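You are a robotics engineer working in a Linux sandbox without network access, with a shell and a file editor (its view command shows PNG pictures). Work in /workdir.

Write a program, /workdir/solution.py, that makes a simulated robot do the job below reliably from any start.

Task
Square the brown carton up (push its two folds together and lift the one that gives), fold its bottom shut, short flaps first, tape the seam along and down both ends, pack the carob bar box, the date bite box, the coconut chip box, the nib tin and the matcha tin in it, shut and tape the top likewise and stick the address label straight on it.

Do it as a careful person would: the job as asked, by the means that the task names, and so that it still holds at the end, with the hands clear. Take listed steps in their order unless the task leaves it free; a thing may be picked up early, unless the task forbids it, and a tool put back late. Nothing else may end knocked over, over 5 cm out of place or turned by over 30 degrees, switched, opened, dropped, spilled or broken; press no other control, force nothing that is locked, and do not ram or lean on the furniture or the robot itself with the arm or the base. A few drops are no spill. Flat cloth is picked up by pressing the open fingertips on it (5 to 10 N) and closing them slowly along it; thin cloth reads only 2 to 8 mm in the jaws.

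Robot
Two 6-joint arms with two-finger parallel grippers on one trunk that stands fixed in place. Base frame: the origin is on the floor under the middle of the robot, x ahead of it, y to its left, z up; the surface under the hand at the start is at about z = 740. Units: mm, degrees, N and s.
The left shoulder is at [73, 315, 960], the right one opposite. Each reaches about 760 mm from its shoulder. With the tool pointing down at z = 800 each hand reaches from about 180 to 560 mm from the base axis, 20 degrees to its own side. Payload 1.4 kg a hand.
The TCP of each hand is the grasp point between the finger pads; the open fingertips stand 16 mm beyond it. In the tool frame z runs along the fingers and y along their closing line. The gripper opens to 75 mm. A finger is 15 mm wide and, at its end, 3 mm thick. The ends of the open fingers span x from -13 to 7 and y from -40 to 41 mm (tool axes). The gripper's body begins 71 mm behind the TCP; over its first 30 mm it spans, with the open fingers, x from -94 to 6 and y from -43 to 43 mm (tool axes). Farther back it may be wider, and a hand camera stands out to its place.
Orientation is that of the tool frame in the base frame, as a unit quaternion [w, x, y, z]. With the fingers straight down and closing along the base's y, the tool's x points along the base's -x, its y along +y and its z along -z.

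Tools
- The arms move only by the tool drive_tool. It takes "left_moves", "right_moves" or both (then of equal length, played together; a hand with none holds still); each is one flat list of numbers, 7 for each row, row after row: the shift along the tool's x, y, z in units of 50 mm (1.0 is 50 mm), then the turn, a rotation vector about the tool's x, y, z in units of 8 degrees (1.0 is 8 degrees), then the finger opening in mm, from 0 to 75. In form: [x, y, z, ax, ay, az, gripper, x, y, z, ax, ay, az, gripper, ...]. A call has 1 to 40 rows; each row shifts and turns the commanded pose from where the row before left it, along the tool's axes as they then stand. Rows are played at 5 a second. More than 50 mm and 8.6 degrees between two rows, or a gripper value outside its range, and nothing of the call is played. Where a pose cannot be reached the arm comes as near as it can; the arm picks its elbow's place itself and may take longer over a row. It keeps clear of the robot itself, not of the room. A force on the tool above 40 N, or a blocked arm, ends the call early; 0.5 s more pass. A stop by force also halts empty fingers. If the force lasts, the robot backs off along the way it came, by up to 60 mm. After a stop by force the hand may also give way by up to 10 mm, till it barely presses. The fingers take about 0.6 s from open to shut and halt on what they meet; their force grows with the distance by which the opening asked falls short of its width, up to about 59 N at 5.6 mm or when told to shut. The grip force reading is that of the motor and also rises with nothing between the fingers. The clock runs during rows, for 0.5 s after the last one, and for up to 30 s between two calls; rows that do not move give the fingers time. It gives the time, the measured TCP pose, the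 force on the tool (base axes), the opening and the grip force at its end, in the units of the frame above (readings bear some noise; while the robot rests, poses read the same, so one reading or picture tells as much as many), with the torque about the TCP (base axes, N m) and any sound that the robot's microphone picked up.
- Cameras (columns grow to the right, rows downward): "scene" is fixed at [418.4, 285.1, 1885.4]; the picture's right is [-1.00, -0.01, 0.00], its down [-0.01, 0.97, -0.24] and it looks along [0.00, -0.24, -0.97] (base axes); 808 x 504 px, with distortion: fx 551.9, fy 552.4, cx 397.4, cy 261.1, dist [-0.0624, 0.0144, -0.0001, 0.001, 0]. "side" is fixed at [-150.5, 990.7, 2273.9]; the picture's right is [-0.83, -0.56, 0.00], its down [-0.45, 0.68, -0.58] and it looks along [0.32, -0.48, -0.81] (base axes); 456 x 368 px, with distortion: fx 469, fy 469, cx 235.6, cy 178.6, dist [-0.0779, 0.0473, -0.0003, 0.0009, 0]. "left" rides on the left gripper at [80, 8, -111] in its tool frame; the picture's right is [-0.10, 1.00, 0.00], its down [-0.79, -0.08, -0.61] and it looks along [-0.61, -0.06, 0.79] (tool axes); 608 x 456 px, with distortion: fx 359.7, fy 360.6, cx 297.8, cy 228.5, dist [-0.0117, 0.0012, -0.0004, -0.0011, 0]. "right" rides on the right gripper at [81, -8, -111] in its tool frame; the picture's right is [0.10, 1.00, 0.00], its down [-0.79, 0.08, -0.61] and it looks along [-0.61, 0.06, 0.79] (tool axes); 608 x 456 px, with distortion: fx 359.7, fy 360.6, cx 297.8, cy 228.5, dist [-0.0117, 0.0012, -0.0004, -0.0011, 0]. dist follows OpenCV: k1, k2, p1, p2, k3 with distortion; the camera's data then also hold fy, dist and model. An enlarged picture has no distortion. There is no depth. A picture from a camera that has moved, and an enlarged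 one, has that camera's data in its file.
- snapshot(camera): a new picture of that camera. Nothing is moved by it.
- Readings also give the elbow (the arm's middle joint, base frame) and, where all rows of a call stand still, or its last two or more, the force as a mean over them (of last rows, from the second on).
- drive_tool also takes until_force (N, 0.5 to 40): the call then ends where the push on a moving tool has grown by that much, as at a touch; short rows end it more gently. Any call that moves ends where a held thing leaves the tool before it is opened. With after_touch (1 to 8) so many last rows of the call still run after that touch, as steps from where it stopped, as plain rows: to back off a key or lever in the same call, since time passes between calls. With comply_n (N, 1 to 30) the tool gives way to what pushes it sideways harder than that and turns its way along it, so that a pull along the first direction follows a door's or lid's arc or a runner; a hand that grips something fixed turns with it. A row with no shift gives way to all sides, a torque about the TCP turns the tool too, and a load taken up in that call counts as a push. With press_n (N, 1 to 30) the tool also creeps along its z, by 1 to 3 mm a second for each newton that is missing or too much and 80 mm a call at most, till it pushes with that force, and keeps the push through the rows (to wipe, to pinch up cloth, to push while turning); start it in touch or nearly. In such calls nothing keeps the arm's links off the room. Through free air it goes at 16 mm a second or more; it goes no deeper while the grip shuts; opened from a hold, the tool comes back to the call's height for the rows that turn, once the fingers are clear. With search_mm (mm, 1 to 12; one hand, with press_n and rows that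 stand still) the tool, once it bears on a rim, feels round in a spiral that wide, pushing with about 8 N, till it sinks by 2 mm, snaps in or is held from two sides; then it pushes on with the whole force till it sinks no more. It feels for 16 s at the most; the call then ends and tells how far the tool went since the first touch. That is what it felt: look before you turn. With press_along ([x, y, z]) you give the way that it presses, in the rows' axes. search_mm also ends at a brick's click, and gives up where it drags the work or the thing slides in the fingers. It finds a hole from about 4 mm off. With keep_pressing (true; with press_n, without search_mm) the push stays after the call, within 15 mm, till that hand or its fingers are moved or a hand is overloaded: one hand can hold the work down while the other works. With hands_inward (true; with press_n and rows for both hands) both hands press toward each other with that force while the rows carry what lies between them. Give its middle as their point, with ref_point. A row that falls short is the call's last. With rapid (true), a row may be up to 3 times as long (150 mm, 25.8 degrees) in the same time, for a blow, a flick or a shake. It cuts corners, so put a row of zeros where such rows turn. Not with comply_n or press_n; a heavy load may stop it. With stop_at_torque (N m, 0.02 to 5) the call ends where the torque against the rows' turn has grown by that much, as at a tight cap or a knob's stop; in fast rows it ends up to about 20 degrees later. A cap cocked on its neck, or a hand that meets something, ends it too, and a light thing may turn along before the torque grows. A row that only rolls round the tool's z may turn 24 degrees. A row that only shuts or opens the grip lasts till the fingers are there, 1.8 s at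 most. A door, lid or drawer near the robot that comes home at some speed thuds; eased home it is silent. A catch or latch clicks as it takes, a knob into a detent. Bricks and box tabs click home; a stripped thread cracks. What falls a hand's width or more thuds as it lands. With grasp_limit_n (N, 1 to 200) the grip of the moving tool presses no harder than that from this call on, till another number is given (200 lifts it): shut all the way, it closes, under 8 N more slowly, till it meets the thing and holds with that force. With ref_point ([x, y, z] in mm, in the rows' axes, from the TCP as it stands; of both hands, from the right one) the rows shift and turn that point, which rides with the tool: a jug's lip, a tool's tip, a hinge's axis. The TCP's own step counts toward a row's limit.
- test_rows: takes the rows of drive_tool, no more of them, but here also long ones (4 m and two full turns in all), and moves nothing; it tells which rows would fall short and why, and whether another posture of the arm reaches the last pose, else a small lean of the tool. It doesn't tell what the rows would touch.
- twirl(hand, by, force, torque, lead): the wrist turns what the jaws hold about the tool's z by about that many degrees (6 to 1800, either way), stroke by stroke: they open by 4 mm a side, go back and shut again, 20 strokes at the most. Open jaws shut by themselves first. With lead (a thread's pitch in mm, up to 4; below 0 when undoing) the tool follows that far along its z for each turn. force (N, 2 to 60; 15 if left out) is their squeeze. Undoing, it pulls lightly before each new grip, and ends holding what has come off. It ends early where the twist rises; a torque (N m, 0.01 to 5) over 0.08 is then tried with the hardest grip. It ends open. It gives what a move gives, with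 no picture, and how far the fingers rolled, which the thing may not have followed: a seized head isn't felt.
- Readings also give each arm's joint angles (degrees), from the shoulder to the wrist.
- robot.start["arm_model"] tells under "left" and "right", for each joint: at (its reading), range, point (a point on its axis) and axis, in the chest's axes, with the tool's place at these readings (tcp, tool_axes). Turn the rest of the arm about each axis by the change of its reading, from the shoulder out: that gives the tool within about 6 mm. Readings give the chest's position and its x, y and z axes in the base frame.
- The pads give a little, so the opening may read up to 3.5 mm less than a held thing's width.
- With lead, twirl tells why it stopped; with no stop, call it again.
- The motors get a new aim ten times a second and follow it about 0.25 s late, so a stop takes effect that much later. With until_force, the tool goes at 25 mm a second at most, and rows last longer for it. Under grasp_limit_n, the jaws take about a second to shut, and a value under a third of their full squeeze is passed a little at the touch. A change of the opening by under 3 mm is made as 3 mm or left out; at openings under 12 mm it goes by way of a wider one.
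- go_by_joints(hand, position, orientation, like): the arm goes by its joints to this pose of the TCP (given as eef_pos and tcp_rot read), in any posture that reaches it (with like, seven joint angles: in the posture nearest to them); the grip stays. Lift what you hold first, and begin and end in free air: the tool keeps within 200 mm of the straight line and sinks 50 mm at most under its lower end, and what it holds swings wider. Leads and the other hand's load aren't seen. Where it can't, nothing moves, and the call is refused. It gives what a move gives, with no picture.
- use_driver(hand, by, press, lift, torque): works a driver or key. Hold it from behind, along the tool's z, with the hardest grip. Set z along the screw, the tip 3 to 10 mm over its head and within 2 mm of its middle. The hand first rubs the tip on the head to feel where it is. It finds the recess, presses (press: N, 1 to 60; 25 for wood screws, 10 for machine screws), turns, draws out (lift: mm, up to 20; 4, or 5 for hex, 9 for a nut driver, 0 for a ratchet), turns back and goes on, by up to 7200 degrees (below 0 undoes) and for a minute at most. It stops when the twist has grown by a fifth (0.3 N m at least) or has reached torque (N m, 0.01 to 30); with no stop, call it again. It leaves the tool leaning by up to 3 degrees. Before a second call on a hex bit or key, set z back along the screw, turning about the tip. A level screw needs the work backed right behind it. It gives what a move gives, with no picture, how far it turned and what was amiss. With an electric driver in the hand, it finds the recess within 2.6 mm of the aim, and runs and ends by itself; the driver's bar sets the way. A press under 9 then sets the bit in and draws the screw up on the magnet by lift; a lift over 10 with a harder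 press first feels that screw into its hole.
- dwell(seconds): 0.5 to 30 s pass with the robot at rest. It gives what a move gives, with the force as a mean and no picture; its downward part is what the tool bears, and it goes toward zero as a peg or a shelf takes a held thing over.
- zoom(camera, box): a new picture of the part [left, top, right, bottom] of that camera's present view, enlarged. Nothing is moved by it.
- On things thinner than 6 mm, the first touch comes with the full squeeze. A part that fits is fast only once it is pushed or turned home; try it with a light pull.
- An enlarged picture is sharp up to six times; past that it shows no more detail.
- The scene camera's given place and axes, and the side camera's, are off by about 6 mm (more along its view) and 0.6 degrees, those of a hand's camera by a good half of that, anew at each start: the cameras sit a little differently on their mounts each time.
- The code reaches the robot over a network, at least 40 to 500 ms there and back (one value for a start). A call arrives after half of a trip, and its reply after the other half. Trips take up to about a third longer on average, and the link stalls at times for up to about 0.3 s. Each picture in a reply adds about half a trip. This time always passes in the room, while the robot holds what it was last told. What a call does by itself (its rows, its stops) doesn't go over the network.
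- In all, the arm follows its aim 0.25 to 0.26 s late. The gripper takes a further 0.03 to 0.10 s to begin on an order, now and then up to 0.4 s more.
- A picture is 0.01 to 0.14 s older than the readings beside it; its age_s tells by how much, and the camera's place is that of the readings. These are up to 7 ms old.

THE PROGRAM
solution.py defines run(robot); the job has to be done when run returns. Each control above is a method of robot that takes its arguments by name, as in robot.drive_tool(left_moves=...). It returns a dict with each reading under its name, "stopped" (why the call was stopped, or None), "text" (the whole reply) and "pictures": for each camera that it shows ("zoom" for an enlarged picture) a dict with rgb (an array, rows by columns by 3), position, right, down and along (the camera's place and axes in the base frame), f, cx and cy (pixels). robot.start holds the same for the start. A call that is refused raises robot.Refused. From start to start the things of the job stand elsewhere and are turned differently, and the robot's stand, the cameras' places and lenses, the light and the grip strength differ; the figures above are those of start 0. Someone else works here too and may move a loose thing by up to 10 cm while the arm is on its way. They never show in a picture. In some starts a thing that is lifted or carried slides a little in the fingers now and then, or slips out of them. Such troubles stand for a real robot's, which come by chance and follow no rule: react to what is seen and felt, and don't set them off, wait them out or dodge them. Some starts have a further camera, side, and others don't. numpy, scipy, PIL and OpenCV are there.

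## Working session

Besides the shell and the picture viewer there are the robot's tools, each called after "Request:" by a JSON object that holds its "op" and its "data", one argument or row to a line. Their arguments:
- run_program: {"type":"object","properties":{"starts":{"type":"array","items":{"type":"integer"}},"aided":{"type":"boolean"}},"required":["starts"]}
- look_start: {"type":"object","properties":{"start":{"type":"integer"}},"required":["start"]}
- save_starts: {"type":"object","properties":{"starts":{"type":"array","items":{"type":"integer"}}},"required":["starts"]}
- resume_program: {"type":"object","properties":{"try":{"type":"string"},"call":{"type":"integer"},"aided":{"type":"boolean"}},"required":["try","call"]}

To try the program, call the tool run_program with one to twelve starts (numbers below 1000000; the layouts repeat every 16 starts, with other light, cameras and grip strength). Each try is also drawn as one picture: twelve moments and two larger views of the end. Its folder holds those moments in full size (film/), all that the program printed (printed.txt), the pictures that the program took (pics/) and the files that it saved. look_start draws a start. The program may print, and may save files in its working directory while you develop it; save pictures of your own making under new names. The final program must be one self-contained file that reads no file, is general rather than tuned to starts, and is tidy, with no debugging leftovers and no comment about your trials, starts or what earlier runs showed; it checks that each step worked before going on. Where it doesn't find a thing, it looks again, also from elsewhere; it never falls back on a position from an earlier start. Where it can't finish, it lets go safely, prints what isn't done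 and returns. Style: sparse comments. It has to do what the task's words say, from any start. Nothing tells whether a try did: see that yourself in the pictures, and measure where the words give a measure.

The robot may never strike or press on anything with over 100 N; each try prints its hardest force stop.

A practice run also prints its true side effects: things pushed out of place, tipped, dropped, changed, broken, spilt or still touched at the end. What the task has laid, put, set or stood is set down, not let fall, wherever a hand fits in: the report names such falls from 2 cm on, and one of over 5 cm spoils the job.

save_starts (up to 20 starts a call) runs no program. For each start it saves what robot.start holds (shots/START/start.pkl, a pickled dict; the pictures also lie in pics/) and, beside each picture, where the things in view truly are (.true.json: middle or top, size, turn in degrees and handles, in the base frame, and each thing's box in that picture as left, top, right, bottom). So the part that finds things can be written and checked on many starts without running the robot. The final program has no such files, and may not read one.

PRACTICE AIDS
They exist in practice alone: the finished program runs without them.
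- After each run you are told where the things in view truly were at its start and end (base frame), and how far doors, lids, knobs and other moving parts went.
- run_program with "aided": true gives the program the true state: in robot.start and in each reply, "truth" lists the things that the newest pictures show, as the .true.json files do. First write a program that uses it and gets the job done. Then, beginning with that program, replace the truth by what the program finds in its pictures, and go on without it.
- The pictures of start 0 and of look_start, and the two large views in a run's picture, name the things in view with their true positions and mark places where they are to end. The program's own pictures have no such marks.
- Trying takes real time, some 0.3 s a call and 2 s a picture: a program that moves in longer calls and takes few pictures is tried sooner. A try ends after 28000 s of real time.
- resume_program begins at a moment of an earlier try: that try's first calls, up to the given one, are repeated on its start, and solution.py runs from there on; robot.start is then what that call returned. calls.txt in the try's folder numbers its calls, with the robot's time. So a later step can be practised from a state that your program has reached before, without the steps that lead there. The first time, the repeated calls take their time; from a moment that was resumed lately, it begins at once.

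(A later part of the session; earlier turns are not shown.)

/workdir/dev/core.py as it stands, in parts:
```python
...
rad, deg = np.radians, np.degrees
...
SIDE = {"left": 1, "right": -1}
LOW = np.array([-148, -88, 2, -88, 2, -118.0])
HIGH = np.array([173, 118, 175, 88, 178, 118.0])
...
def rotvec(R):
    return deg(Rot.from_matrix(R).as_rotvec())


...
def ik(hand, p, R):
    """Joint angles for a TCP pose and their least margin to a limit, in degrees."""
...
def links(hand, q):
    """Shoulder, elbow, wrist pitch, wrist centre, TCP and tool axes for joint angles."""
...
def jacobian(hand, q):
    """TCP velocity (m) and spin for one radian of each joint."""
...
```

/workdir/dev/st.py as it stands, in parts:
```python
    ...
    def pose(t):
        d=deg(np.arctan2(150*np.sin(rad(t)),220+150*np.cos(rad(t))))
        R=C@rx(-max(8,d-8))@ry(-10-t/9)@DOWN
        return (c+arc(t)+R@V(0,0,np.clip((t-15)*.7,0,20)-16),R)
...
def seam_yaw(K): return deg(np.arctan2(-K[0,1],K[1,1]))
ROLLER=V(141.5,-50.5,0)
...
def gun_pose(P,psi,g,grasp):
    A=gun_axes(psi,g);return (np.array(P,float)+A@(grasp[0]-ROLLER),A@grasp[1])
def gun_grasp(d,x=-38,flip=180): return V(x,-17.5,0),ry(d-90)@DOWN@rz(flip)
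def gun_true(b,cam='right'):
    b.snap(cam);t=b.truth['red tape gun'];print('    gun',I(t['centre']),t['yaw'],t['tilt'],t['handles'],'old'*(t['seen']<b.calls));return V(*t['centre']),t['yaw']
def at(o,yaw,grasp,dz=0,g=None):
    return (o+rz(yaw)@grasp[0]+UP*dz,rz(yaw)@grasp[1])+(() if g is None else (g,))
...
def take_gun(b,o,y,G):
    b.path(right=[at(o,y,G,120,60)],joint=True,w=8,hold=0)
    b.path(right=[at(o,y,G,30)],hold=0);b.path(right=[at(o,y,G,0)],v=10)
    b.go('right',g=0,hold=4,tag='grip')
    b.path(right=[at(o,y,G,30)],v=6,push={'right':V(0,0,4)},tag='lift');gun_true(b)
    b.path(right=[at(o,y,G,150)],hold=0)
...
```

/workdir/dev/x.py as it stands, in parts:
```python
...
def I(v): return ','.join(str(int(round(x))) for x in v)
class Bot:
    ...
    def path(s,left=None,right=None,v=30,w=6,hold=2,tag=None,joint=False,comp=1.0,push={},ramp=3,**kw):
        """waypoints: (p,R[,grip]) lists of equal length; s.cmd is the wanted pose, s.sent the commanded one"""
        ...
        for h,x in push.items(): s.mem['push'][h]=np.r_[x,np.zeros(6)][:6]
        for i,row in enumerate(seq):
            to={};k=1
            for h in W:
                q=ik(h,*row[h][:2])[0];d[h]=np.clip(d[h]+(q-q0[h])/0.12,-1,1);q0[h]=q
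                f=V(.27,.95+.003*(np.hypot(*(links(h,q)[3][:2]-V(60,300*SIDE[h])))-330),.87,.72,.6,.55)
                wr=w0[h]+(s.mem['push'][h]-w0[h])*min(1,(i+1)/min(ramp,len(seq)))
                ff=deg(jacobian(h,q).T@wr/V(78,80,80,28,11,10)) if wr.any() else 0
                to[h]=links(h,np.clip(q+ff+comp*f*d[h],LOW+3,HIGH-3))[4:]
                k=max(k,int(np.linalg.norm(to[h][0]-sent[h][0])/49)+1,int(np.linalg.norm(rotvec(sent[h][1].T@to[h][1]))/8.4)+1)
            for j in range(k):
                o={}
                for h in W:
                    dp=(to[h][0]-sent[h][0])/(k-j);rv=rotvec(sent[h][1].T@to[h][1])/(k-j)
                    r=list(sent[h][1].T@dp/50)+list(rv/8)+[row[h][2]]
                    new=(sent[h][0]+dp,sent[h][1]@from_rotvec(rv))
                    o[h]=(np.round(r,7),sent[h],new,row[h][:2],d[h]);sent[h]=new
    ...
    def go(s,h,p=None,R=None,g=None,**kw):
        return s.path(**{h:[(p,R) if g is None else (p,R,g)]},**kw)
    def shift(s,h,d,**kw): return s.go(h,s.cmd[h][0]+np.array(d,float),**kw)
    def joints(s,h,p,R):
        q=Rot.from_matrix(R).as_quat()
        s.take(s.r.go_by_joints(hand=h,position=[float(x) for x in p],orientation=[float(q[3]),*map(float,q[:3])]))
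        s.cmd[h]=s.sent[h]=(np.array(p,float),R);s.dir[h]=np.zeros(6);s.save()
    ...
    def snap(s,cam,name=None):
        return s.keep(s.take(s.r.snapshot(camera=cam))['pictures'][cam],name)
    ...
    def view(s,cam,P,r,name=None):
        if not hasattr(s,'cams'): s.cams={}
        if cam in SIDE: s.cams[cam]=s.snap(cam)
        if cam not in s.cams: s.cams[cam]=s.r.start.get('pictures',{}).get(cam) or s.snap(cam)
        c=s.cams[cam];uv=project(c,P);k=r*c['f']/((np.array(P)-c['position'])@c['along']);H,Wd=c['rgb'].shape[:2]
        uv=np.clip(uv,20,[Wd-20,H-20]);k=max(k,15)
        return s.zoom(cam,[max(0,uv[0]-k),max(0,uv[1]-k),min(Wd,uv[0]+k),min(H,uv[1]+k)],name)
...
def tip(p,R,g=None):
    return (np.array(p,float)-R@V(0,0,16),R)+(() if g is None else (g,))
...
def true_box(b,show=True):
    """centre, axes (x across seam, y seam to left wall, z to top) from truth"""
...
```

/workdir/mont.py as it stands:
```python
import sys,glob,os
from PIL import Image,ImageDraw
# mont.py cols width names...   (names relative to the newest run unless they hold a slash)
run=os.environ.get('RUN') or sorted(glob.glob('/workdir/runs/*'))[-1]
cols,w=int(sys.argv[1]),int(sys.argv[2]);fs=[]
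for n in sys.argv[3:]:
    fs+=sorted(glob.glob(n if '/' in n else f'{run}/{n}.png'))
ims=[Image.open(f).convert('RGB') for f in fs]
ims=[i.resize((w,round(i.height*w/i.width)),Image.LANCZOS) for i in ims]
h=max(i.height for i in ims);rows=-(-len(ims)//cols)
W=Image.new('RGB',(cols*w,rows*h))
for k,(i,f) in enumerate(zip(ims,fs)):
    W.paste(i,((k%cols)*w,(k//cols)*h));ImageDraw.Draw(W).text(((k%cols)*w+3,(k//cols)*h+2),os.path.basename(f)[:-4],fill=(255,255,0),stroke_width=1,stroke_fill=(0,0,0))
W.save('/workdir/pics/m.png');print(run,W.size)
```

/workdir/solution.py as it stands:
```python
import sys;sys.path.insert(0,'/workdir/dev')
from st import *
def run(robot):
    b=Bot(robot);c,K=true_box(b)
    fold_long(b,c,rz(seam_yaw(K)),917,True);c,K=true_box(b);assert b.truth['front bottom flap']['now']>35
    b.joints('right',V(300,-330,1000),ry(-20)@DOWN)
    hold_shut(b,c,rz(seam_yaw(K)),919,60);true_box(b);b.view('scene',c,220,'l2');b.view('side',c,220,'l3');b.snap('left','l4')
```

View /workdir/pics/m.png

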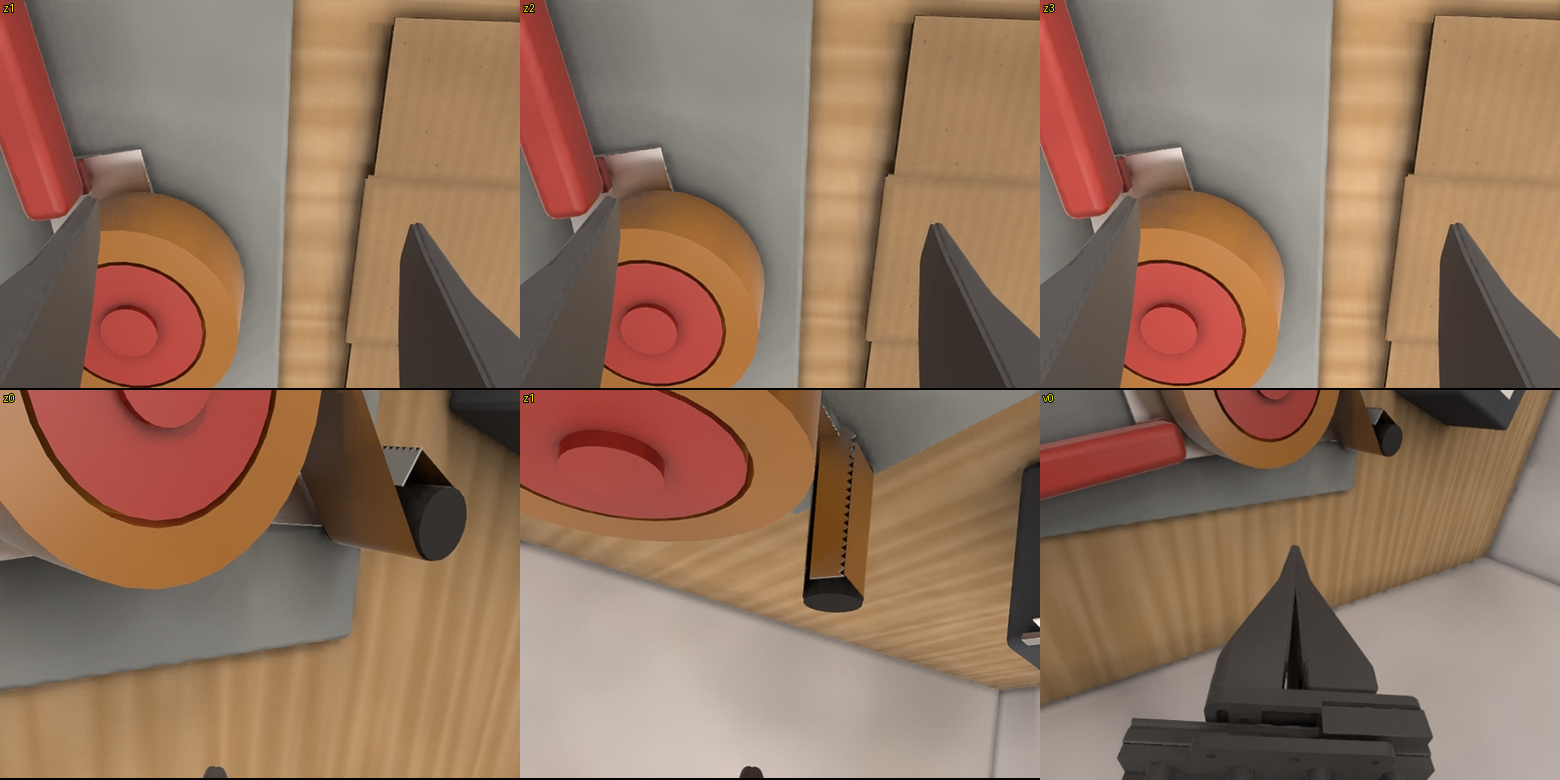

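```bash
cd /workdir; cat runs/032_start9/solution.py; cut -c1-200 runs/032_start9/printed.txt | head -20
```

```text
import sys;sys.path.insert(0,'/workdir/dev')
from st import *
def run(robot):
    b=Bot(robot);ready(b);o,y=V(451,-451,777),23
    turn_gun(b,o,y,62);o,y=gun_true(b);G=gun_grasp(80,-38)
    take_gun(b,o,y,G)
    P=V(420,-130,880)
    b.path(right=[gun_pose(P,90,20,G)],joint=True,tag='up');gun_true(b)
    m,p,R=aim('left',P+V(0,0,30),V(0.3,-1,-.2),300,[(0,0,-1),(-1,0,0),(1,0,0),(0,0,1)]);b.joints('left',p,R)
    b.view('left',P+V(0,0,30),110,'a');b.view('right',P,60,'b');b.snap('right','c');b.view('scene',P+V(0,0,80),200,'d')
[grip] #6 | r 408,-489,776 e-2,-2,-1 r0 F0,0,3 w22
[lift] #7 | r 401,-487,791 e-9,1,-8 r2 F0,0,-8 w22
    gun 443,-447,789 23.0 3 [[364.0, -500.0, 792.0]] 
[set] #9 | r 460,-524,776 e-3,-4,-1 r1 F0,-1,4 w22
    gun 471,-466,777 62.0 0 [[443.0, -557.0, 777.0]] 
[grip] #16 | r 468,-509,776 e0,-1,-1 r1 F-2,2,3 w22
[lift] #17 | r 468,-513,801 e-1,-5,-6 r2 F0,1,-8 w22
    gun 469,-471,798 62.0 2 [[441.0, -561.0, 801.0]] 
[stopped] #19 | r 468,-517,813 e0,0,0 r3 F0,0,-1 w22 STOP stopped in row 3 (right hand): the arm was blocked; the commanded pose is now the measured one ## the right forearm leant on something, up to 
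[up] #20 | r 414,-228,1026 e-6,-6,-12 r4 F5,0,-1 w22
    gun 411,-234,982 98.0 87 [[416.0, -250.0, 1076.0]] 
Traceback (most recent call last):
  File "solution.py", line 10, in run
    b.view('left',P+V(0,0,30),110,'a');b.view('right',P,60,'b');b.snap('right','c');b.view('scene',P+V(0,0,80),200,'d')
                                       ~~~~~~^^^^^^^^^^^^^^^^^^
  File "/workdir/dev/x.py", line 139, in view
```

```bash
cd /workdir; cat >> dev/st.py <<'EOF'
def turn_gun(b,o,y0,o1,y1):
    G=gun_grasp(72,-52,0)
    b.path(right=[at(o,y0,G,110,60)],joint=True,hold=0)
    b.path(right=[at(o,y0,G,30)],hold=0);b.path(right=[at(o,y0,G,0)],v=10)
    b.go('right',g=0,hold=4)
    b.path(right=[at(o,y0,G,22)],v=6,push={'right':V(0,0,3)})
    b.path(right=[at(o1,y1,G,22),at(o1,y1,G,0)],v=10,w=5,push={'right':V(0,0,0)},ramp=99,tag='set')
    b.go('right',g=60,hold=3);b.path(right=[at(o1,y1,G,110)],hold=0)
def shut_pose(c,C,z,y,g=75,tilt=45): return tip(V(c[0],c[1],z)+C@V(0,y,0),C@rx(-tilt)@DOWN@rz(90),g)
def hold_shut(b,c,C,z,y,F=16):
    b.path(left=[shut_pose(c,C,z+85,y)],joint=True,hold=0);b.path(left=[shut_pose(c,C,z+40,y),shut_pose(c,C,z,y)],v=10,hold=0)
    b.go('left',g=55,push={'left':V(0,0,-F)},ramp=5,hold=7,tag='shut')
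EOF
cat > solution.py <<'EOF'
import sys;sys.path.insert(0,'/workdir/dev')
from st import *
def run(robot):
    b=Bot(robot);c,K=true_box(b);C=rz(seam_yaw(K));psi=seam_yaw(K)+90
    b.joints('right',V(300,-330,1000),ry(-20)@DOWN)
    hold_shut(b,c,C,919,50);c,K=true_box(b)
    o,y=V(451,-451,777),23
    turn_gun(b,o,y,V(440,-430,777),60);o,y=gun_true(b);G=gun_grasp(80,-38)
    take_gun(b,o,y,G)
    P=V(c[0],c[1],865)+C@V(0,-170,0)
    b.path(right=[gun_pose(P+UP*40,psi,20,G)],joint=True,tag='up');gun_true(b)
    b.path(right=[gun_pose(P,psi,35,G)],tag='at');b.view('scene',c,260,'a0');b.view('side',c,260,'a1');b.snap('left','a2');b.snap('right','a3')
EOF
```

```text
(no output)
```

Request:
{"op": "resume_program", "data": {
  "try": "045_start9",
  "call": 107,
  "aided": true
}}

```text
start 9: the program ran to its end; ended at 197 s after 33 calls; force stops 0; side effects: parcel back bottom is still touched; parcel front bottom is still touched; tape gun is still touched; picture: runs/046_start9/film.png
truly, at the start (base frame, mm): brown carton middle [396.0, -24.0, 742.0], turned -99.0 degrees; carob bar box middle [319.0, 270.0, 764.0], turned -92.0 degrees; brown carton inside top [352.0, -18.0, 818.0], turned -99.0 degrees; date bite box middle [399.0, 267.0, 766.0], turned -92.0 degrees; coconut chip box middle [474.0, 265.0, 766.0], turned -92.0 degrees; nib tin middle [547.0, 308.0, 767.0], turned -92.0 degrees; matcha tin middle [544.0, 218.0, 767.0], turned -92.0 degrees; address label middle [749.0, -386.0, 815.0], turned -64.0 degrees; brown carton front bottom flap middle [308.0, -11.0, 742.0], turned to 0.0 degrees (shut 90.0, open 0.0); brown carton left bottom flap middle [317.0, 23.0, 748.0], turned to 0.0 degrees (shut 90.0, open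 0.0); brown carton back bottom flap middle [285.0, -159.0, 751.0], turned to 0.0 degrees (shut 90.0, open 0.0); brown carton left wall middle [401.0, 10.0, 748.0], turned to 2.0 degrees (shut 90.0, open 0.0); brown carton back wall middle [373.0, -172.0, 751.0], turned to 178.0 degrees (shut 90.0, open 0.0); brown carton front top flap middle [484.0, -38.0, 742.0], turned to 0.0 degrees (shut 90.0, open 0.0); brown carton left top flap middle [485.0, -3.0, 748.0], turned to 0.0 degrees (shut 90.0, open 0.0); brown carton back top flap middle [461.0, -186.0, 751.0], turned to 0.0 degrees (shut 90.0, open 0.0)
truly, at the end (base frame, mm): brown carton middle [326.0, -53.0, 866.0], turned -74.0 degrees; carob bar box middle [319.0, 270.0, 764.0], turned -92.0 degrees; date bite box middle [399.0, 267.0, 766.0], turned -92.0 degrees; coconut chip box middle [474.0, 265.0, 766.0], turned -92.0 degrees; nib tin middle [547.0, 308.0, 767.0], turned -92.0 degrees; matcha tin middle [544.0, 218.0, 767.0], turned -92.0 degrees; address label middle [749.0, -386.0, 815.0], turned -64.0 degrees; brown carton left bottom flap middle [380.0, 35.0, 913.0], turned to 90.0 degrees (shut 90.0, open 0.0); brown carton back bottom flap middle [440.0, -28.0, 925.0], turned to 78.2 degrees (shut 90.0, open 0.0); red tape gun middle [473.0, -320.0, 944.0], turned 107.0 degrees; brown carton front bottom flap middle [363.0, -43.0, 917.0], turned to 90.3 degrees (shut 90.0, open 0.0); brown carton left wall middle [371.0, 72.0, 866.0], turned to 87.4 degrees (shut 90.0, open 0.0); brown carton back wall middle [476.0, -18.0, 866.0], turned to 92.6 degrees (shut 90.0, open 0.0); brown carton right bottom flap middle [423.0, -106.0, 912.0], turned to 92.0 degrees (shut 90.0, open 0.0); brown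 carton left top flap middle [372.0, 71.0, 782.0], turned to 1.3 degrees (shut 90.0, open 0.0); brown carton back top flap middle [476.0, -18.0, 778.0], turned to 0.7 degrees (shut 90.0, open 0.0)
truly, parts that move: brown carton front bottom flap turns from 90 (shut) to 0 (open) degrees: 0 at the start, 0 to 90.3 on the way, 90.3 at the end; brown carton left bottom flap turns from 90 (shut) to 0 (open) degrees: 0 at the start, 0 to 90.2 on the way, 90 at the end; brown carton back bottom flap turns from 90 (shut) to 0 (open) degrees: 0 at the start, 0 to 90.3 on the way, 78.2 at the end; brown carton left wall turns from 90 (shut) to 0 (open) degrees: 2 at the start, 2 to 88.4 on the way, 87.4 at the end; brown carton back wall turns from 90 (shut) to 0 (open) degrees: 178 at the start, 91.6 to 178 on the way, 92.6 at the end; brown carton front top flap turns from 90 (shut) to 0 (open) degrees: 0 at the start, 0 to 0 on the way, 0 at the end; brown carton left top flap turns from 90 (shut) to 0 (open) degrees: 0 at the start, 0 to 1.3 on the way, 1.3 at the end; brown carton back top flap turns from 90 (shut) to 0 (open) degrees: 0 at the start, 0 to 13.1 on the way, 0.7 at the end
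resumed at 107 err 0.8
    box 402,-35,865 seam 15 roll 0 top [   0    0 -100] n 9 bb50 fb47 lb89 rb92 bt2 lw87 rw87
[shut] #113 | l 408,15,938 e22,-10,8 r7 F0,1,16 w55
    box 401,-36,865 seam 15 roll 0 top [   0    0 -100] n 10 bb80 fb90 lb90 rb92 bt1 lt1 lw87 rw87
[set] #121 | r 427,-486,776 e-2,-3,-1 r1 F0,-2,3 w22
    gun 439,-432,777 60.0 0 [[407.0, -521.0, 777.0]] 
[grip] #128 | r 435,-475,775 e0,-2,-2 r1 F0,1,3 w22
[lift] #129 | r 434,-478,802 e-2,-4,-4 r2 F0,1,-8 w22
    gun 436,-435,801 60.0 2 [[405.0, -525.0, 803.0]] 
[up] #132 | r 464,-291,1050 e-5,-1,-12 r4 F5,-2,-2 w22
    gun 461,-297,1008 111.0 87 [[470.0, -313.0, 1101.0]] 
[at] #134 | r 477,-326,984 e-2,-1,-9 r3 F1,0,-1 w22
```

```bash
cd /workdir; python3 mont.py 4 380 a0 a1 a2 a3
```

```text
/workdir/runs/046_start9 (1520, 311)
```

View /workdir/pics/m.png

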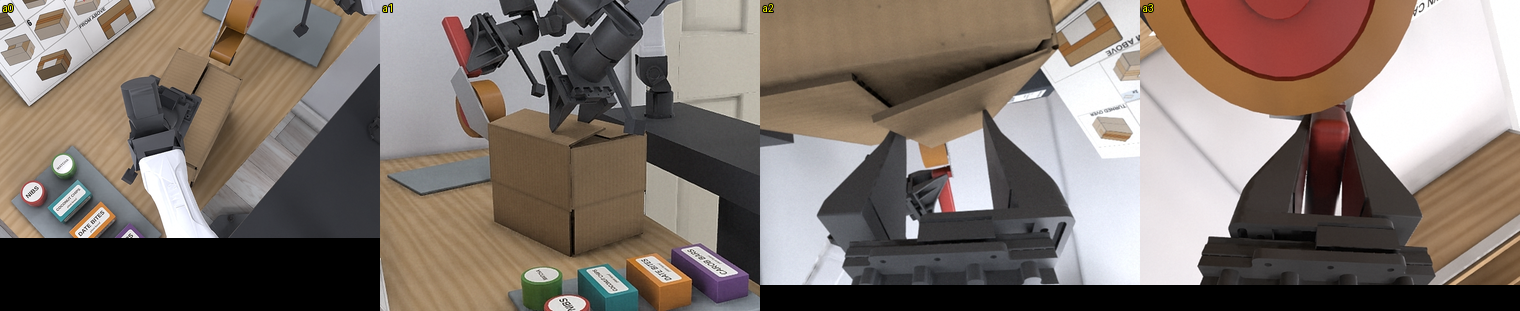

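```bash
cd /workdir; cat >> dev/st.py <<'EOF'
KP=V(78,80,80,28,11,10)
def pose_error(b,h):
    p,R=b.pose(h);c,C=b.cmd[h];return np.r_[(c-p)/1000,rad(rotvec(C@R.T))]
def trim(b,h,n=None,gain=0.7,rot=True):
    J=np.linalg.inv(jacobian(h,ik(h,*b.cmd[h])[0]));P=np.eye(6)
    if n is not None:P[:3,:3]-=np.outer(n,n)
    if not rot:P[3:,3:]=0
    return b.mem['push'][h]+gain*P@J.T@np.diag(KP)@J@P@pose_error(b,h)
def settle(b,h,n=None,k=3,tag=None):
    for i in range(k): b.go(h,push={h:trim(b,h,n)},ramp=1,hold=1,tag=tag if i==k-1 else None)
def tapes(b):
    for k,v in b.truth.items():
        if 'tape' in k and 'gun' not in k: print('   ',v)
EOF
cat > solution.py <<'EOF'
import sys;sys.path.insert(0,'/workdir/dev')
from st import *
def run(robot):
    b=Bot(robot);c,K=V(401,-36,865),rz(16);C=K;psi=106;G=gun_grasp(80,-38);t=C[:,1]
    settle(b,'left',UP,4,'L');print(b.mem['push']['left']);true_box(b)
    settle(b,'right',None,3,'R');print(b.mem['push']['right']);gun_true(b)
    P=lambda y,z:V(c[0],c[1],z)+t*y
    b.path(right=[gun_pose(P(-130,865),psi,35,G)],v=8,tag='near');b.view('scene',P(-115,890),90,'a0')
    W=b.mem['push']['right'].copy()
    b.path(right=[gun_pose(P(-120,865),psi,35,G)],v=4,push={'right':W+np.r_[4*t,0,0,0]},tag='press');true_box(b)
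    b.path(right=[gun_pose(P(-120,915),psi,35,G)],v=6,tag='up');true_box(b);b.view('scene',P(-115,890),90,'a1')
    b.path(right=[gun_pose(P(-118,926),psi,30,G),gun_pose(P(-105,930),psi,20,G)],v=4,push={'right':W+np.r_[0,0,-6,0,0,0]},ramp=6,tag='edge');true_box(b);b.view('scene',P(-115,890),90,'a2')
    b.path(right=[gun_pose(P(-40,930),psi,10,G)],v=6,tag='top');true_box(b);b.view('scene',P(-75,890),120,'a3');b.view('side',P(-75,890),120,'a4');tapes(b)
EOF
```

```text
(no output)
```

Request:
{"op": "resume_program", "data": {
  "try": "046_start9",
  "call": 134,
  "aided": true
}}

```text
start 9: the program ran to its end; ended at 225 s after 30 calls; force stops 2, the hardest at 54 N; side effects: parcel back bottom is still touched; tape gun is still touched; picture: runs/047_start9/film.png
truly, at the start (base frame, mm): brown carton middle [396.0, -24.0, 742.0], turned -99.0 degrees; carob bar box middle [319.0, 270.0, 764.0], turned -92.0 degrees; brown carton inside top [352.0, -18.0, 818.0], turned -99.0 degrees; date bite box middle [399.0, 267.0, 766.0], turned -92.0 degrees; coconut chip box middle [474.0, 265.0, 766.0], turned -92.0 degrees; nib tin middle [547.0, 308.0, 767.0], turned -92.0 degrees; matcha tin middle [544.0, 218.0, 767.0], turned -92.0 degrees; address label middle [749.0, -386.0, 815.0], turned -64.0 degrees; brown carton front bottom flap middle [308.0, -11.0, 742.0], turned to 0.0 degrees (shut 90.0, open 0.0); brown carton left bottom flap middle [317.0, 23.0, 748.0], turned to 0.0 degrees (shut 90.0, open 0.0); brown carton back bottom flap middle [285.0, -159.0, 751.0], turned to 0.0 degrees (shut 90.0, open 0.0); brown carton left wall middle [401.0, 10.0, 748.0], turned to 2.0 degrees (shut 90.0, open 0.0); brown carton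 back wall middle [373.0, -172.0, 751.0], turned to 178.0 degrees (shut 90.0, open 0.0); brown carton front top flap middle [484.0, -38.0, 742.0], turned to 0.0 degrees (shut 90.0, open 0.0); brown carton left top flap middle [485.0, -3.0, 748.0], turned to 0.0 degrees (shut 90.0, open 0.0); brown carton back top flap middle [461.0, -186.0, 751.0], turned to 0.0 degrees (shut 90.0, open 0.0)
truly, at the end (base frame, mm): brown carton middle [315.0, -46.0, 866.0], turned -74.0 degrees; carob bar box middle [319.0, 270.0, 764.0], turned -92.0 degrees; brown carton inside top [388.0, -25.0, 911.0], turned -74.0 degrees; date bite box middle [399.0, 267.0, 766.0], turned -92.0 degrees; coconut chip box middle [474.0, 265.0, 766.0], turned -92.0 degrees; nib tin middle [547.0, 308.0, 767.0], turned -92.0 degrees; matcha tin middle [544.0, 218.0, 767.0], turned -92.0 degrees; address label middle [749.0, -386.0, 815.0], turned -64.0 degrees; brown carton left bottom flap middle [368.0, 45.0, 915.0], turned to 87.9 degrees (shut 90.0, open 0.0); brown carton back bottom flap middle [430.0, -14.0, 934.0], turned to 63.4 degrees (shut 90.0, open 0.0); red tape gun middle [470.0, -152.0, 1092.0], turned 83.0 degrees; brown carton front bottom flap middle [344.0, -38.0, 940.0], turned to 53.2 degrees (shut 90.0, open 0.0); brown carton back wall middle [463.0, -5.0, 866.0], turned to 90.3 degrees (shut 90.0, open 0.0); brown carton left wall middle [358.0, 82.0, 866.0], turned to 89.7 degrees (shut 90.0, open 0.0); brown carton right bottom flap middle [409.0, -96.0, 912.0], turned to 92.0 degrees (shut 90.0, open 0.0); brown carton left top flap middle [358.0, 81.0, 782.0], turned to 1.3 degrees (shut 90.0, open 0.0)
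truly, parts that move: brown carton front bottom flap turns from 90 (shut) to 0 (open) degrees: 0 at the start, 0 to 90.4 on the way, 53.2 at the end; brown carton left bottom flap turns from 90 (shut) to 0 (open) degrees: 0 at the start, 0 to 90.1 on the way, 87.9 at the end; brown carton back bottom flap turns from 90 (shut) to 0 (open) degrees: 0 at the start, 0 to 80.4 on the way, 63.4 at the end; brown carton left wall turns from 90 (shut) to 0 (open) degrees: 2 at the start, 2 to 90.1 on the way, 89.7 at the end; brown carton back wall turns from 90 (shut) to 0 (open) degrees: 178 at the start, 89.9 to 178 on the way, 90.3 at the end; brown carton front top flap turns from 90 (shut) to 0 (open) degrees: 0 at the start, 0 to 0 on the way, 0 at the end; brown carton left top flap turns from 90 (shut) to 0 (open) degrees: 0 at the start, 0 to 1.3 on the way, 1.3 at the end; brown carton back top flap turns from 90 (shut) to 0 (open) degrees: 0 at the start, 0 to 1.5 on the way, 0.8 at the end
resumed at 134 err 0.4
[stopped] #136 | l 408,17,939 e0,0,0 r6 F0,0,5 w55 STOP stopped in row 3 (left hand): the arm was blocked (hand on something outside); the commanded pose is now the measured one
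[stopped] #137 | l 401,31,935 e0,0,0 r8 F0,0,8 w56 STOP stopped in row 10 (left hand): the force on the tool passed its limit at 54 N (the readings are from after the stop); the commanded pose is now the me
[L] #138 | l 405,33,935 e0,0,0 r3 F1,1,8 w56 STOP stopped in row 8 (left hand): the force on the tool passed its limit at 48 N (the readings are from after the stop); the commanded pose is now the mea
[ 41.9  -2.5 -16.   11.3  15.1  -8.3]
    box 392,-24,865 seam 16 roll 0 top [   0    1 -100] n 8 bb71 fb53 lb88 rb92 lt1 lw90
[R] #143 | r 478,-325,987 e-1,1,-6 r1 F0,0,-2 w22
[  2.5   2.4 -27.3   7.2 -15.6  -1.3]
    gun 475,-319,946 106.0 90 [[486.0, -358.0, 1032.0]] 
[near] #145 | r 485,-290,1008 e12,-4,15 r4 F6,-2,-5 w22
[press] #148 | r 478,-266,1014 e8,11,21 r4 F6,-2,-4 w22
    box 392,-25,865 seam 16 roll 0 top [   0    1 -100] n 8 bb70 fb53 lb88 rb92 lt1 lw90
[up] #151 | r 482,-265,1056 e12,12,13 r4 F0,-1,-9 w22
    box 390,-25,865 seam 16 roll 1 top [   0    1 -100] n 8 bb67 fb53 lb88 rb92 lt1 lw90
[edge] #155 | r 483,-232,1095 e27,-7,8 r9 F0,-1,-9 w22
    box 389,-25,866 seam 16 roll 1 top [   0    1 -100] n 8 bb63 fb53 lb88 rb92 lt1 lw90
[top] #159 | r 467,-150,1136 e37,-14,35 r20 F-5,-3,-9 w22
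    box 389,-25,866 seam 16 roll 1 top [   0    1 -100] n 8 bb63 fb53 lb88 rb92 lt1 lw90
```

```bash
cd /workdir; python3 mont.py 5 310 a0 a1 a2 a3 a4
```

```text
/workdir/runs/047_start9 (1550, 254)
```

View /workdir/pics/m.png

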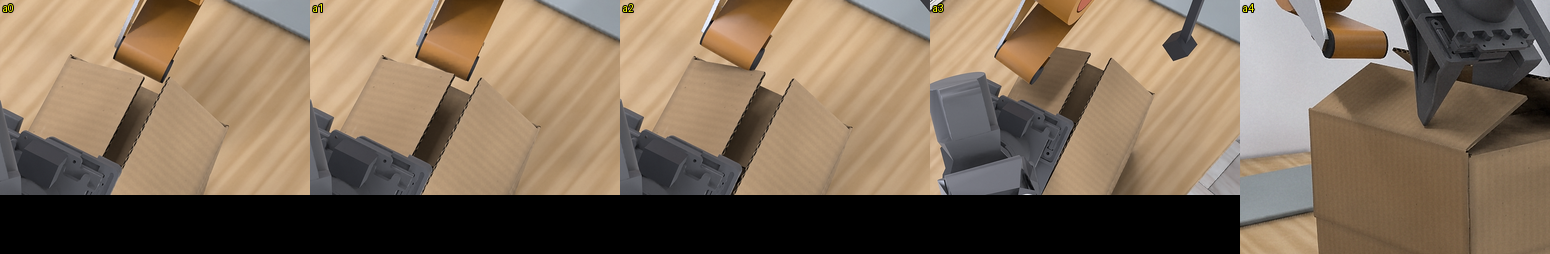

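```bash
cd /workdir; python3 - <<'EOF'
s=open('dev/x.py').read()
s=s.replace("to[h]=links(h,np.clip(q+ff+comp*f*d[h],LOW+3,HIGH-3))[4:]","to[h]=links(h,np.clip(q+ff+comp*f*d[h]+s.mem.setdefault('trim',{k:np.zeros(6) for k in SIDE})[h],LOW+3,HIGH-3))[4:]")
open('dev/x.py','w').write(s)
EOF
cat >> dev/st.py <<'EOF'
def trim(b,h,n=None,gain=0.7):
    e=pose_error(b,h)
    if n is not None:e[:3]-=n*(n@e[:3])
    T=b.mem.setdefault('trim',{k:np.zeros(6) for k in SIDE})
    T[h]=np.clip(T[h]+gain*deg(np.linalg.solve(jacobian(h,ik(h,*b.cmd[h])[0]),e)),-10,10)
def untrim(b,h): b.mem['trim'][h]=np.zeros(6)
def settle(b,h,n=None,k=3,tag=None):
    for i in range(k): trim(b,h,n);assert b.go(h,hold=1,tag=tag if i==k-1 else None)
EOF
sed -i "s/print(b.mem\['push'\]\['left'\])/print(b.mem['trim']['left'])/; s/print(b.mem\['push'\]\['right'\])/print(b.mem['trim']['right'])/" solution.py
```

```text
(no output)
```

Request:
{"op": "resume_program", "data": {
  "try": "046_start9",
  "call": 134,
  "aided": true
}}

```text
start 9: the program ran to its end; ended at 221 s after 30 calls; force stops 0; side effects: parcel back bottom is still touched; parcel front bottom is still touched; tape gun is still touched; picture: runs/048_start9/film.png
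truly, at the start (base frame, mm): brown carton middle [396.0, -24.0, 742.0], turned -99.0 degrees; carob bar box middle [319.0, 270.0, 764.0], turned -92.0 degrees; brown carton inside top [352.0, -18.0, 818.0], turned -99.0 degrees; date bite box middle [399.0, 267.0, 766.0], turned -92.0 degrees; coconut chip box middle [474.0, 265.0, 766.0], turned -92.0 degrees; nib tin middle [547.0, 308.0, 767.0], turned -92.0 degrees; matcha tin middle [544.0, 218.0, 767.0], turned -92.0 degrees; address label middle [749.0, -386.0, 815.0], turned -64.0 degrees; brown carton front bottom flap middle [308.0, -11.0, 742.0], turned to 0.0 degrees (shut 90.0, open 0.0); brown carton left bottom flap middle [317.0, 23.0, 748.0], turned to 0.0 degrees (shut 90.0, open 0.0); brown carton back bottom flap middle [285.0, -159.0, 751.0], turned to 0.0 degrees (shut 90.0, open 0.0); brown carton left wall middle [401.0, 10.0, 748.0], turned to 2.0 degrees (shut 90.0, open 0.0); brown carton back wall middle [373.0, -172.0, 751.0], turned to 178.0 degrees (shut 90.0, open 0.0); brown carton front top flap middle [484.0, -38.0, 742.0], turned to 0.0 degrees (shut 90.0, open 0.0); brown carton left top flap middle [485.0, -3.0, 748.0], turned to 0.0 degrees (shut 90.0, open 0.0); brown carton back top flap middle [461.0, -186.0, 751.0], turned to 0.0 degrees (shut 90.0, open 0.0)
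truly, at the end (base frame, mm): brown carton middle [306.0, -44.0, 866.0], turned -78.0 degrees; carob bar box middle [319.0, 270.0, 764.0], turned -92.0 degrees; brown carton inside top [382.0, -28.0, 911.0], turned -78.0 degrees; date bite box middle [399.0, 267.0, 766.0], turned -92.0 degrees; coconut chip box middle [474.0, 265.0, 766.0], turned -92.0 degrees; nib tin middle [547.0, 308.0, 767.0], turned -92.0 degrees; matcha tin middle [544.0, 218.0, 767.0], turned -92.0 degrees; address label middle [749.0, -386.0, 815.0], turned -64.0 degrees; brown carton left bottom flap middle [366.0, 42.0, 913.0], turned to 90.0 degrees (shut 90.0, open 0.0); red tape gun middle [429.0, -196.0, 1013.0], turned -156.0 degrees; brown carton back bottom flap middle [420.0, -23.0, 917.0], turned to 90.3 degrees (shut 90.0, open 0.0); brown carton front bottom flap middle [344.0, -36.0, 917.0], turned to 90.3 degrees (shut 90.0, open 0.0); brown carton left wall middle [359.0, 80.0, 866.0], turned to 88.4 degrees (shut 90.0, open 0.0); brown carton back wall middle [458.0, -15.0, 866.0], turned to 91.6 degrees (shut 90.0, open 0.0); brown carton right bottom flap middle [398.0, -101.0, 912.0], turned to 91.9 degrees (shut 90.0, open 0.0); brown carton left top flap middle [359.0, 79.0, 781.0], turned to 1.3 degrees (shut 90.0, open 0.0)
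truly, parts that move: brown carton front bottom flap turns from 90 (shut) to 0 (open) degrees: 0 at the start, 0 to 90.3 on the way, 90.3 at the end; brown carton left bottom flap turns from 90 (shut) to 0 (open) degrees: 0 at the start, 0 to 90 on the way, 90 at the end; brown carton back bottom flap turns from 90 (shut) to 0 (open) degrees: 0 at the start, 0 to 90.3 on the way, 90.3 at the end; brown carton left wall turns from 90 (shut) to 0 (open) degrees: 2 at the start, 2 to 88.4 on the way, 88.4 at the end; brown carton back wall turns from 90 (shut) to 0 (open) degrees: 178 at the start, 91.6 to 178 on the way, 91.6 at the end; brown carton front top flap turns from 90 (shut) to 0 (open) degrees: 0 at the start, 0 to 0 on the way, 0 at the end; brown carton left top flap turns from 90 (shut) to 0 (open) degrees: 0 at the start, 0 to 1.3 on the way, 1.3 at the end; brown carton back top flap turns from 90 (shut) to 0 (open) degrees: 0 at the start, -2.9 to 0.7 on the way, -2.9 at the end
resumed at 134 err 0.4
[L] #138 | l 398,20,938 e11,-4,8 r3 F6,-3,11 w55
[ 0.3 -2.3 -2.2 10.  -2.4  2.2]
    box 396,-37,865 seam 14 roll 0 top [   0    0 -100] n 9 bb86 fb90 lb90 rb92 bt-2 lt1 lw88
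[R] #143 | r 478,-325,993 e-1,0,0 r0 F1,1,-1 w22
[ 0.1 -0.1  0.5 -3.4 -0.1  0.5]
    gun 476,-319,951 104.0 91 [[485.0, -357.0, 1038.0]] 
[near] #145 | r 473,-286,989 e0,0,-4 r1 F6,-3,-5 w22
[press] #148 | r 468,-273,994 e-2,3,1 r1 F6,-5,-4 w22
    box 392,-35,865 seam 15 roll 0 top [   0    0 -100] n 9 bb88 fb90 lb90 rb92 bt-3 lt1 lw88
[up] #151 | r 469,-272,1042 e-1,5,-1 r1 F1,-3,-9 w22
    box 392,-34,865 seam 15 roll 1 top [  -1    1 -100] n 8 bb88 fb90 lb90 rb92 lt1 lw88
[edge] #155 | r 453,-237,1047 e-2,-11,-40 r6 F1,-2,-9 w22
    box 391,-34,865 seam 15 roll 1 top [  -1    1 -100] n 8 bb88 fb90 lb90 rb92 lt1 lw88
[top] #159 | r 431,-172,1052 e1,-36,-49 r13 F-3,-10,-8 w22 ## heard: rip
    box 382,-29,865 seam 12 roll 0 top [   0    1 -100] n 8 bb90 fb90 lb90 rb92 lt1 lw88
```

```bash
cd /workdir; python3 mont.py 5 310 a0 a1 a2 a3 a4
```

```text
/workdir/runs/048_start9 (1550, 254)
```

View /workdir/pics/m.png

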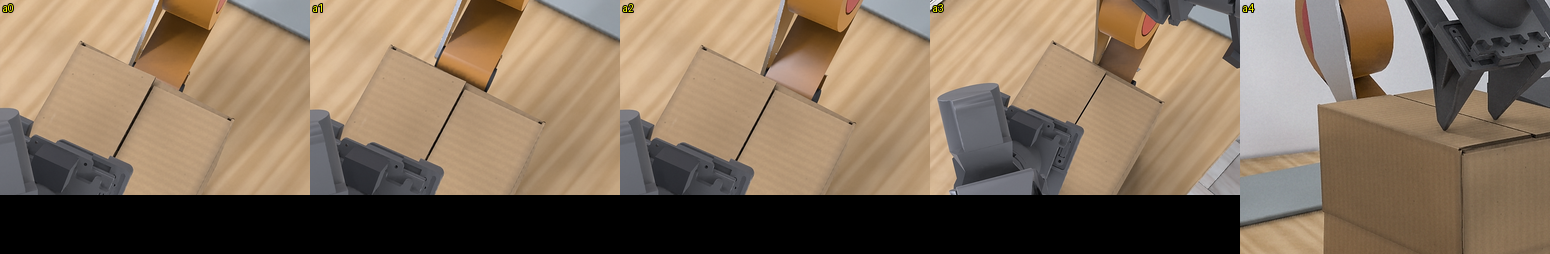

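```bash
cd /workdir; cat >> dev/st.py <<'EOF'
def gun_go(b,L,psi,G,F=V(0,0,0),**kw):
    W=[gun_pose(P,psi,g,G) for P,g in L];arm=(L[-1][0]-W[-1][0])/1000
    return b.path(right=W,push={'right':np.r_[F+V(0,0,4),np.cross(arm,F)]},**kw)
def roller(b,G):
    p,R=b.pose('right');A=R@G[1].T;return p+A@(ROLLER-G[0]),deg(np.arcsin(-A[2,1]))
EOF
cat > solution.py <<'EOF'
import sys;sys.path.insert(0,'/workdir/dev')
from st import *
def run(robot):
    b=Bot(robot);c,K=V(394,-36,865),rz(15);C=K;psi=105;G=gun_grasp(80,-38);t=C[:,1]
    P=lambda y,z:V(c[0],c[1],z)+t*y
    def go(L,F,tag,**kw):
        gun_go(b,L,psi,G,F,tag=tag,**kw);p,g=roller(b,G);print('    roller',I(C.T@(p-V(c[0],c[1],0))),round(g))
    go([(P(-130,860),35)],0*t,'near',v=8)
    go([(P(-124,860),35)],3*t,'press',v=4)
    go([(P(-124,915),35)],3*t,'up',v=6)
    go([(P(-121,927),35),(P(-112,934),35),(P(-95,934),30)],2*t,'edge',v=3);true_box(b);b.view('scene',P(-115,890),90,'a0')
    go([(P(-90,930),30)],t-5*UP,'down',v=3);b.view('scene',P(-115,890),90,'a1')
    go([(P(-40,930),-10)],t-5*UP,'top',v=6,w=4);true_box(b);b.view('scene',P(-75,890),120,'a2');b.view('side',P(-75,890),120,'a3');tapes(b)
EOF
```

```text
(no output)
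```

Request:
{"op": "resume_program", "data": {
  "try": "048_start9",
  "call": 143,
  "aided": true
}}

```text
start 9: the program ran to its end; ended at 225 s after 16 calls; force stops 0; side effects: parcel back bottom is still touched; parcel front bottom is still touched; tape gun is still touched; picture: runs/049_start9/film.png
truly, at the start (base frame, mm): brown carton middle [396.0, -24.0, 742.0], turned -99.0 degrees; carob bar box middle [319.0, 270.0, 764.0], turned -92.0 degrees; brown carton inside top [352.0, -18.0, 818.0], turned -99.0 degrees; date bite box middle [399.0, 267.0, 766.0], turned -92.0 degrees; coconut chip box middle [474.0, 265.0, 766.0], turned -92.0 degrees; nib tin middle [547.0, 308.0, 767.0], turned -92.0 degrees; matcha tin middle [544.0, 218.0, 767.0], turned -92.0 degrees; address label middle [749.0, -386.0, 815.0], turned -64.0 degrees; brown carton front bottom flap middle [308.0, -11.0, 742.0], turned to 0.0 degrees (shut 90.0, open 0.0); brown carton left bottom flap middle [317.0, 23.0, 748.0], turned to 0.0 degrees (shut 90.0, open 0.0); brown carton back bottom flap middle [285.0, -159.0, 751.0], turned to 0.0 degrees (shut 90.0, open 0.0); brown carton left wall middle [401.0, 10.0, 748.0], turned to 2.0 degrees (shut 90.0, open 0.0); brown carton back wall middle [373.0, -172.0, 751.0], turned to 178.0 degrees (shut 90.0, open 0.0); brown carton front top flap middle [484.0, -38.0, 742.0], turned to 0.0 degrees (shut 90.0, open 0.0); brown carton left top flap middle [485.0, -3.0, 748.0], turned to 0.0 degrees (shut 90.0, open 0.0); brown carton back top flap middle [461.0, -186.0, 751.0], turned to 0.0 degrees (shut 90.0, open 0.0)
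truly, at the end (base frame, mm): brown carton middle [316.0, -52.0, 866.0], turned -75.0 degrees; carob bar box middle [319.0, 270.0, 764.0], turned -92.0 degrees; brown carton inside top [390.0, -32.0, 911.0], turned -75.0 degrees; date bite box middle [399.0, 267.0, 766.0], turned -92.0 degrees; coconut chip box middle [474.0, 265.0, 766.0], turned -92.0 degrees; nib tin middle [547.0, 308.0, 767.0], turned -92.0 degrees; matcha tin middle [544.0, 218.0, 767.0], turned -92.0 degrees; address label middle [749.0, -386.0, 815.0], turned -64.0 degrees; brown carton left bottom flap middle [370.0, 36.0, 913.0], turned to 90.0 degrees (shut 90.0, open 0.0); red tape gun middle [414.0, -89.0, 1078.0], turned -57.0 degrees; brown carton back bottom flap middle [428.0, -28.0, 917.0], turned to 90.2 degrees (shut 90.0, open 0.0); brown carton front bottom flap middle [352.0, -42.0, 917.0], turned to 90.3 degrees (shut 90.0, open 0.0); brown carton left wall middle [362.0, 73.0, 866.0], turned to 87.7 degrees (shut 90.0, open 0.0); brown carton back wall middle [465.0, -18.0, 866.0], turned to 92.3 degrees (shut 90.0, open 0.0); brown carton left top flap middle [362.0, 72.0, 781.0], turned to 1.3 degrees (shut 90.0, open 0.0); brown carton back top flap middle [468.0, -17.0, 778.0], turned to -3.6 degrees (shut 90.0, open 0.0)
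truly, parts that move: brown carton front bottom flap turns from 90 (shut) to 0 (open) degrees: 0 at the start, 0 to 90.3 on the way, 90.3 at the end; brown carton left bottom flap turns from 90 (shut) to 0 (open) degrees: 0 at the start, 0 to 90 on the way, 90 at the end; brown carton back bottom flap turns from 90 (shut) to 0 (open) degrees: 0 at the start, 0 to 90.2 on the way, 90.2 at the end; brown carton left wall turns from 90 (shut) to 0 (open) degrees: 2 at the start, 2 to 87.7 on the way, 87.7 at the end; brown carton back wall turns from 90 (shut) to 0 (open) degrees: 178 at the start, 92.3 to 178 on the way, 92.3 at the end; brown carton front top flap turns from 90 (shut) to 0 (open) degrees: 0 at the start, 0 to 0 on the way, 0 at the end; brown carton left top flap turns from 90 (shut) to 0 (open) degrees: 0 at the start, 0 to 1.3 on the way, 1.3 at the end; brown carton back top flap turns from 90 (shut) to 0 (open) degrees: 0 at the start, -3.6 to 0.7 on the way, -3.6 at the end
resumed at 143 err 0.6
[near] #144 | r 462,-288,985 e0,-1,-3 r1 F6,-3,-5 w22
    roller -1,-130,858 35
[press] #145 | r 458,-279,988 e-2,2,0 r1 F6,-5,-5 w22
    roller -2,-120,861 36
[up] #146 | r 459,-278,1040 e-1,3,-4 r1 F1,-3,-9 w22
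    roller -1,-119,913 36
[edge] #147 | r 445,-233,1069 e-4,9,-4 r4 F1,-1,-8 w22
    roller -7,-78,936 33
    box 392,-35,865 seam 14 roll 0 top [   0    0 -100] n 9 bb88 fb90 lb90 rb92 bt-3 lt1 lw88
[down] #152 | r 445,-231,1067 e-3,7,-2 r2 F4,-2,3 w22 ## heard: rip
    roller -4,-79,932 32
[top] #154 | r 406,-67,1114 e2,9,1 r5 F-2,-4,-4 w22 ## heard: rip, rip, rip
    roller 9,-18,932 -6
    box 390,-35,865 seam 14 roll 0 top [  -1    1 -100] n 8 bb90 fb90 lb90 rb92 lt1 lw88
```

```bash
cd /workdir; python3 mont.py 4 380 a0 a1 a2 a3
```

```text
/workdir/runs/049_start9 (1520, 311)
```

View /workdir/pics/m.png

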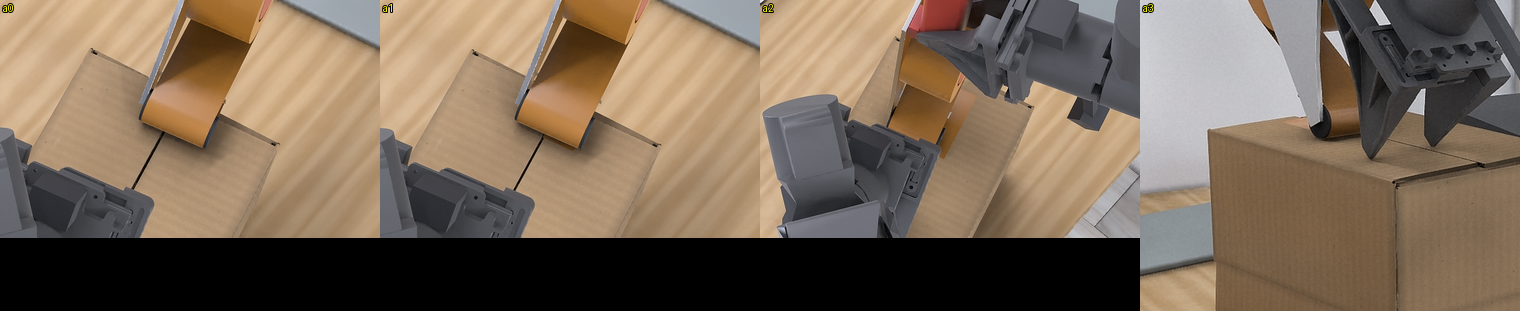

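```bash
cd /workdir; cat > solution.py <<'EOF'
import sys;sys.path.insert(0,'/workdir/dev')
from st import *
def run(robot):
    b=Bot(robot);c,K=V(390,-35,865),rz(14);C=K;psi=104;G=gun_grasp(80,-38);t=C[:,1]
    P=lambda y,z:V(c[0],c[1],z)+t*y
    def go(L,F,tag,**kw):
        gun_go(b,L,psi,G,F,tag=tag,**kw);p,g=roller(b,G);print('    roller',I(C.T@(p-V(c[0],c[1],0))),round(g))
    untrim(b,'left');b.go('left',push={'left':V(0,0,0)},hold=2);b.shift('left',t*40+UP*30,v=10);b.shift('left',t*130+UP*30);true_box(b)
    b.joints('left',V(300,480,950),ry(-20)@DOWN)
    go([(P(40,930),-10)],t*0-5*UP,'top',v=6,w=4)
    go([(P(90,930),-50)],t*0-5*UP,'top',v=6,w=4);true_box(b);b.view('scene',P(0,890),160,'a0')
    go([(P(108,930),-55),(P(120,925),-58),(P(125,915),-60)],-2*t-2*UP,'edge',v=3);true_box(b);b.view('side',P(80,890),130,'a1')
    go([(P(123,900),-60)],-2*t,'d1',v=3);true_box(b)
    go([(P(123,860),-60)],-2*t,'d2',v=4);true_box(b);b.view('side',P(80,890),130,'a2')
    go([(P(123,860),-45)],-2*t,'c1',v=4,w=3);true_box(b)
    go([(P(125,860),-30)],-2*t,'c2',v=4,w=3);true_box(b);b.view('side',P(80,890),130,'a3')
    go([(P(170,860),-30)],0*t,'off',v=5);true_box(b);b.view('side',P(80,890),130,'a4');b.view('scene',P(0,890),160,'a5');tapes(b)
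EOF
```

```text
(no output)
```

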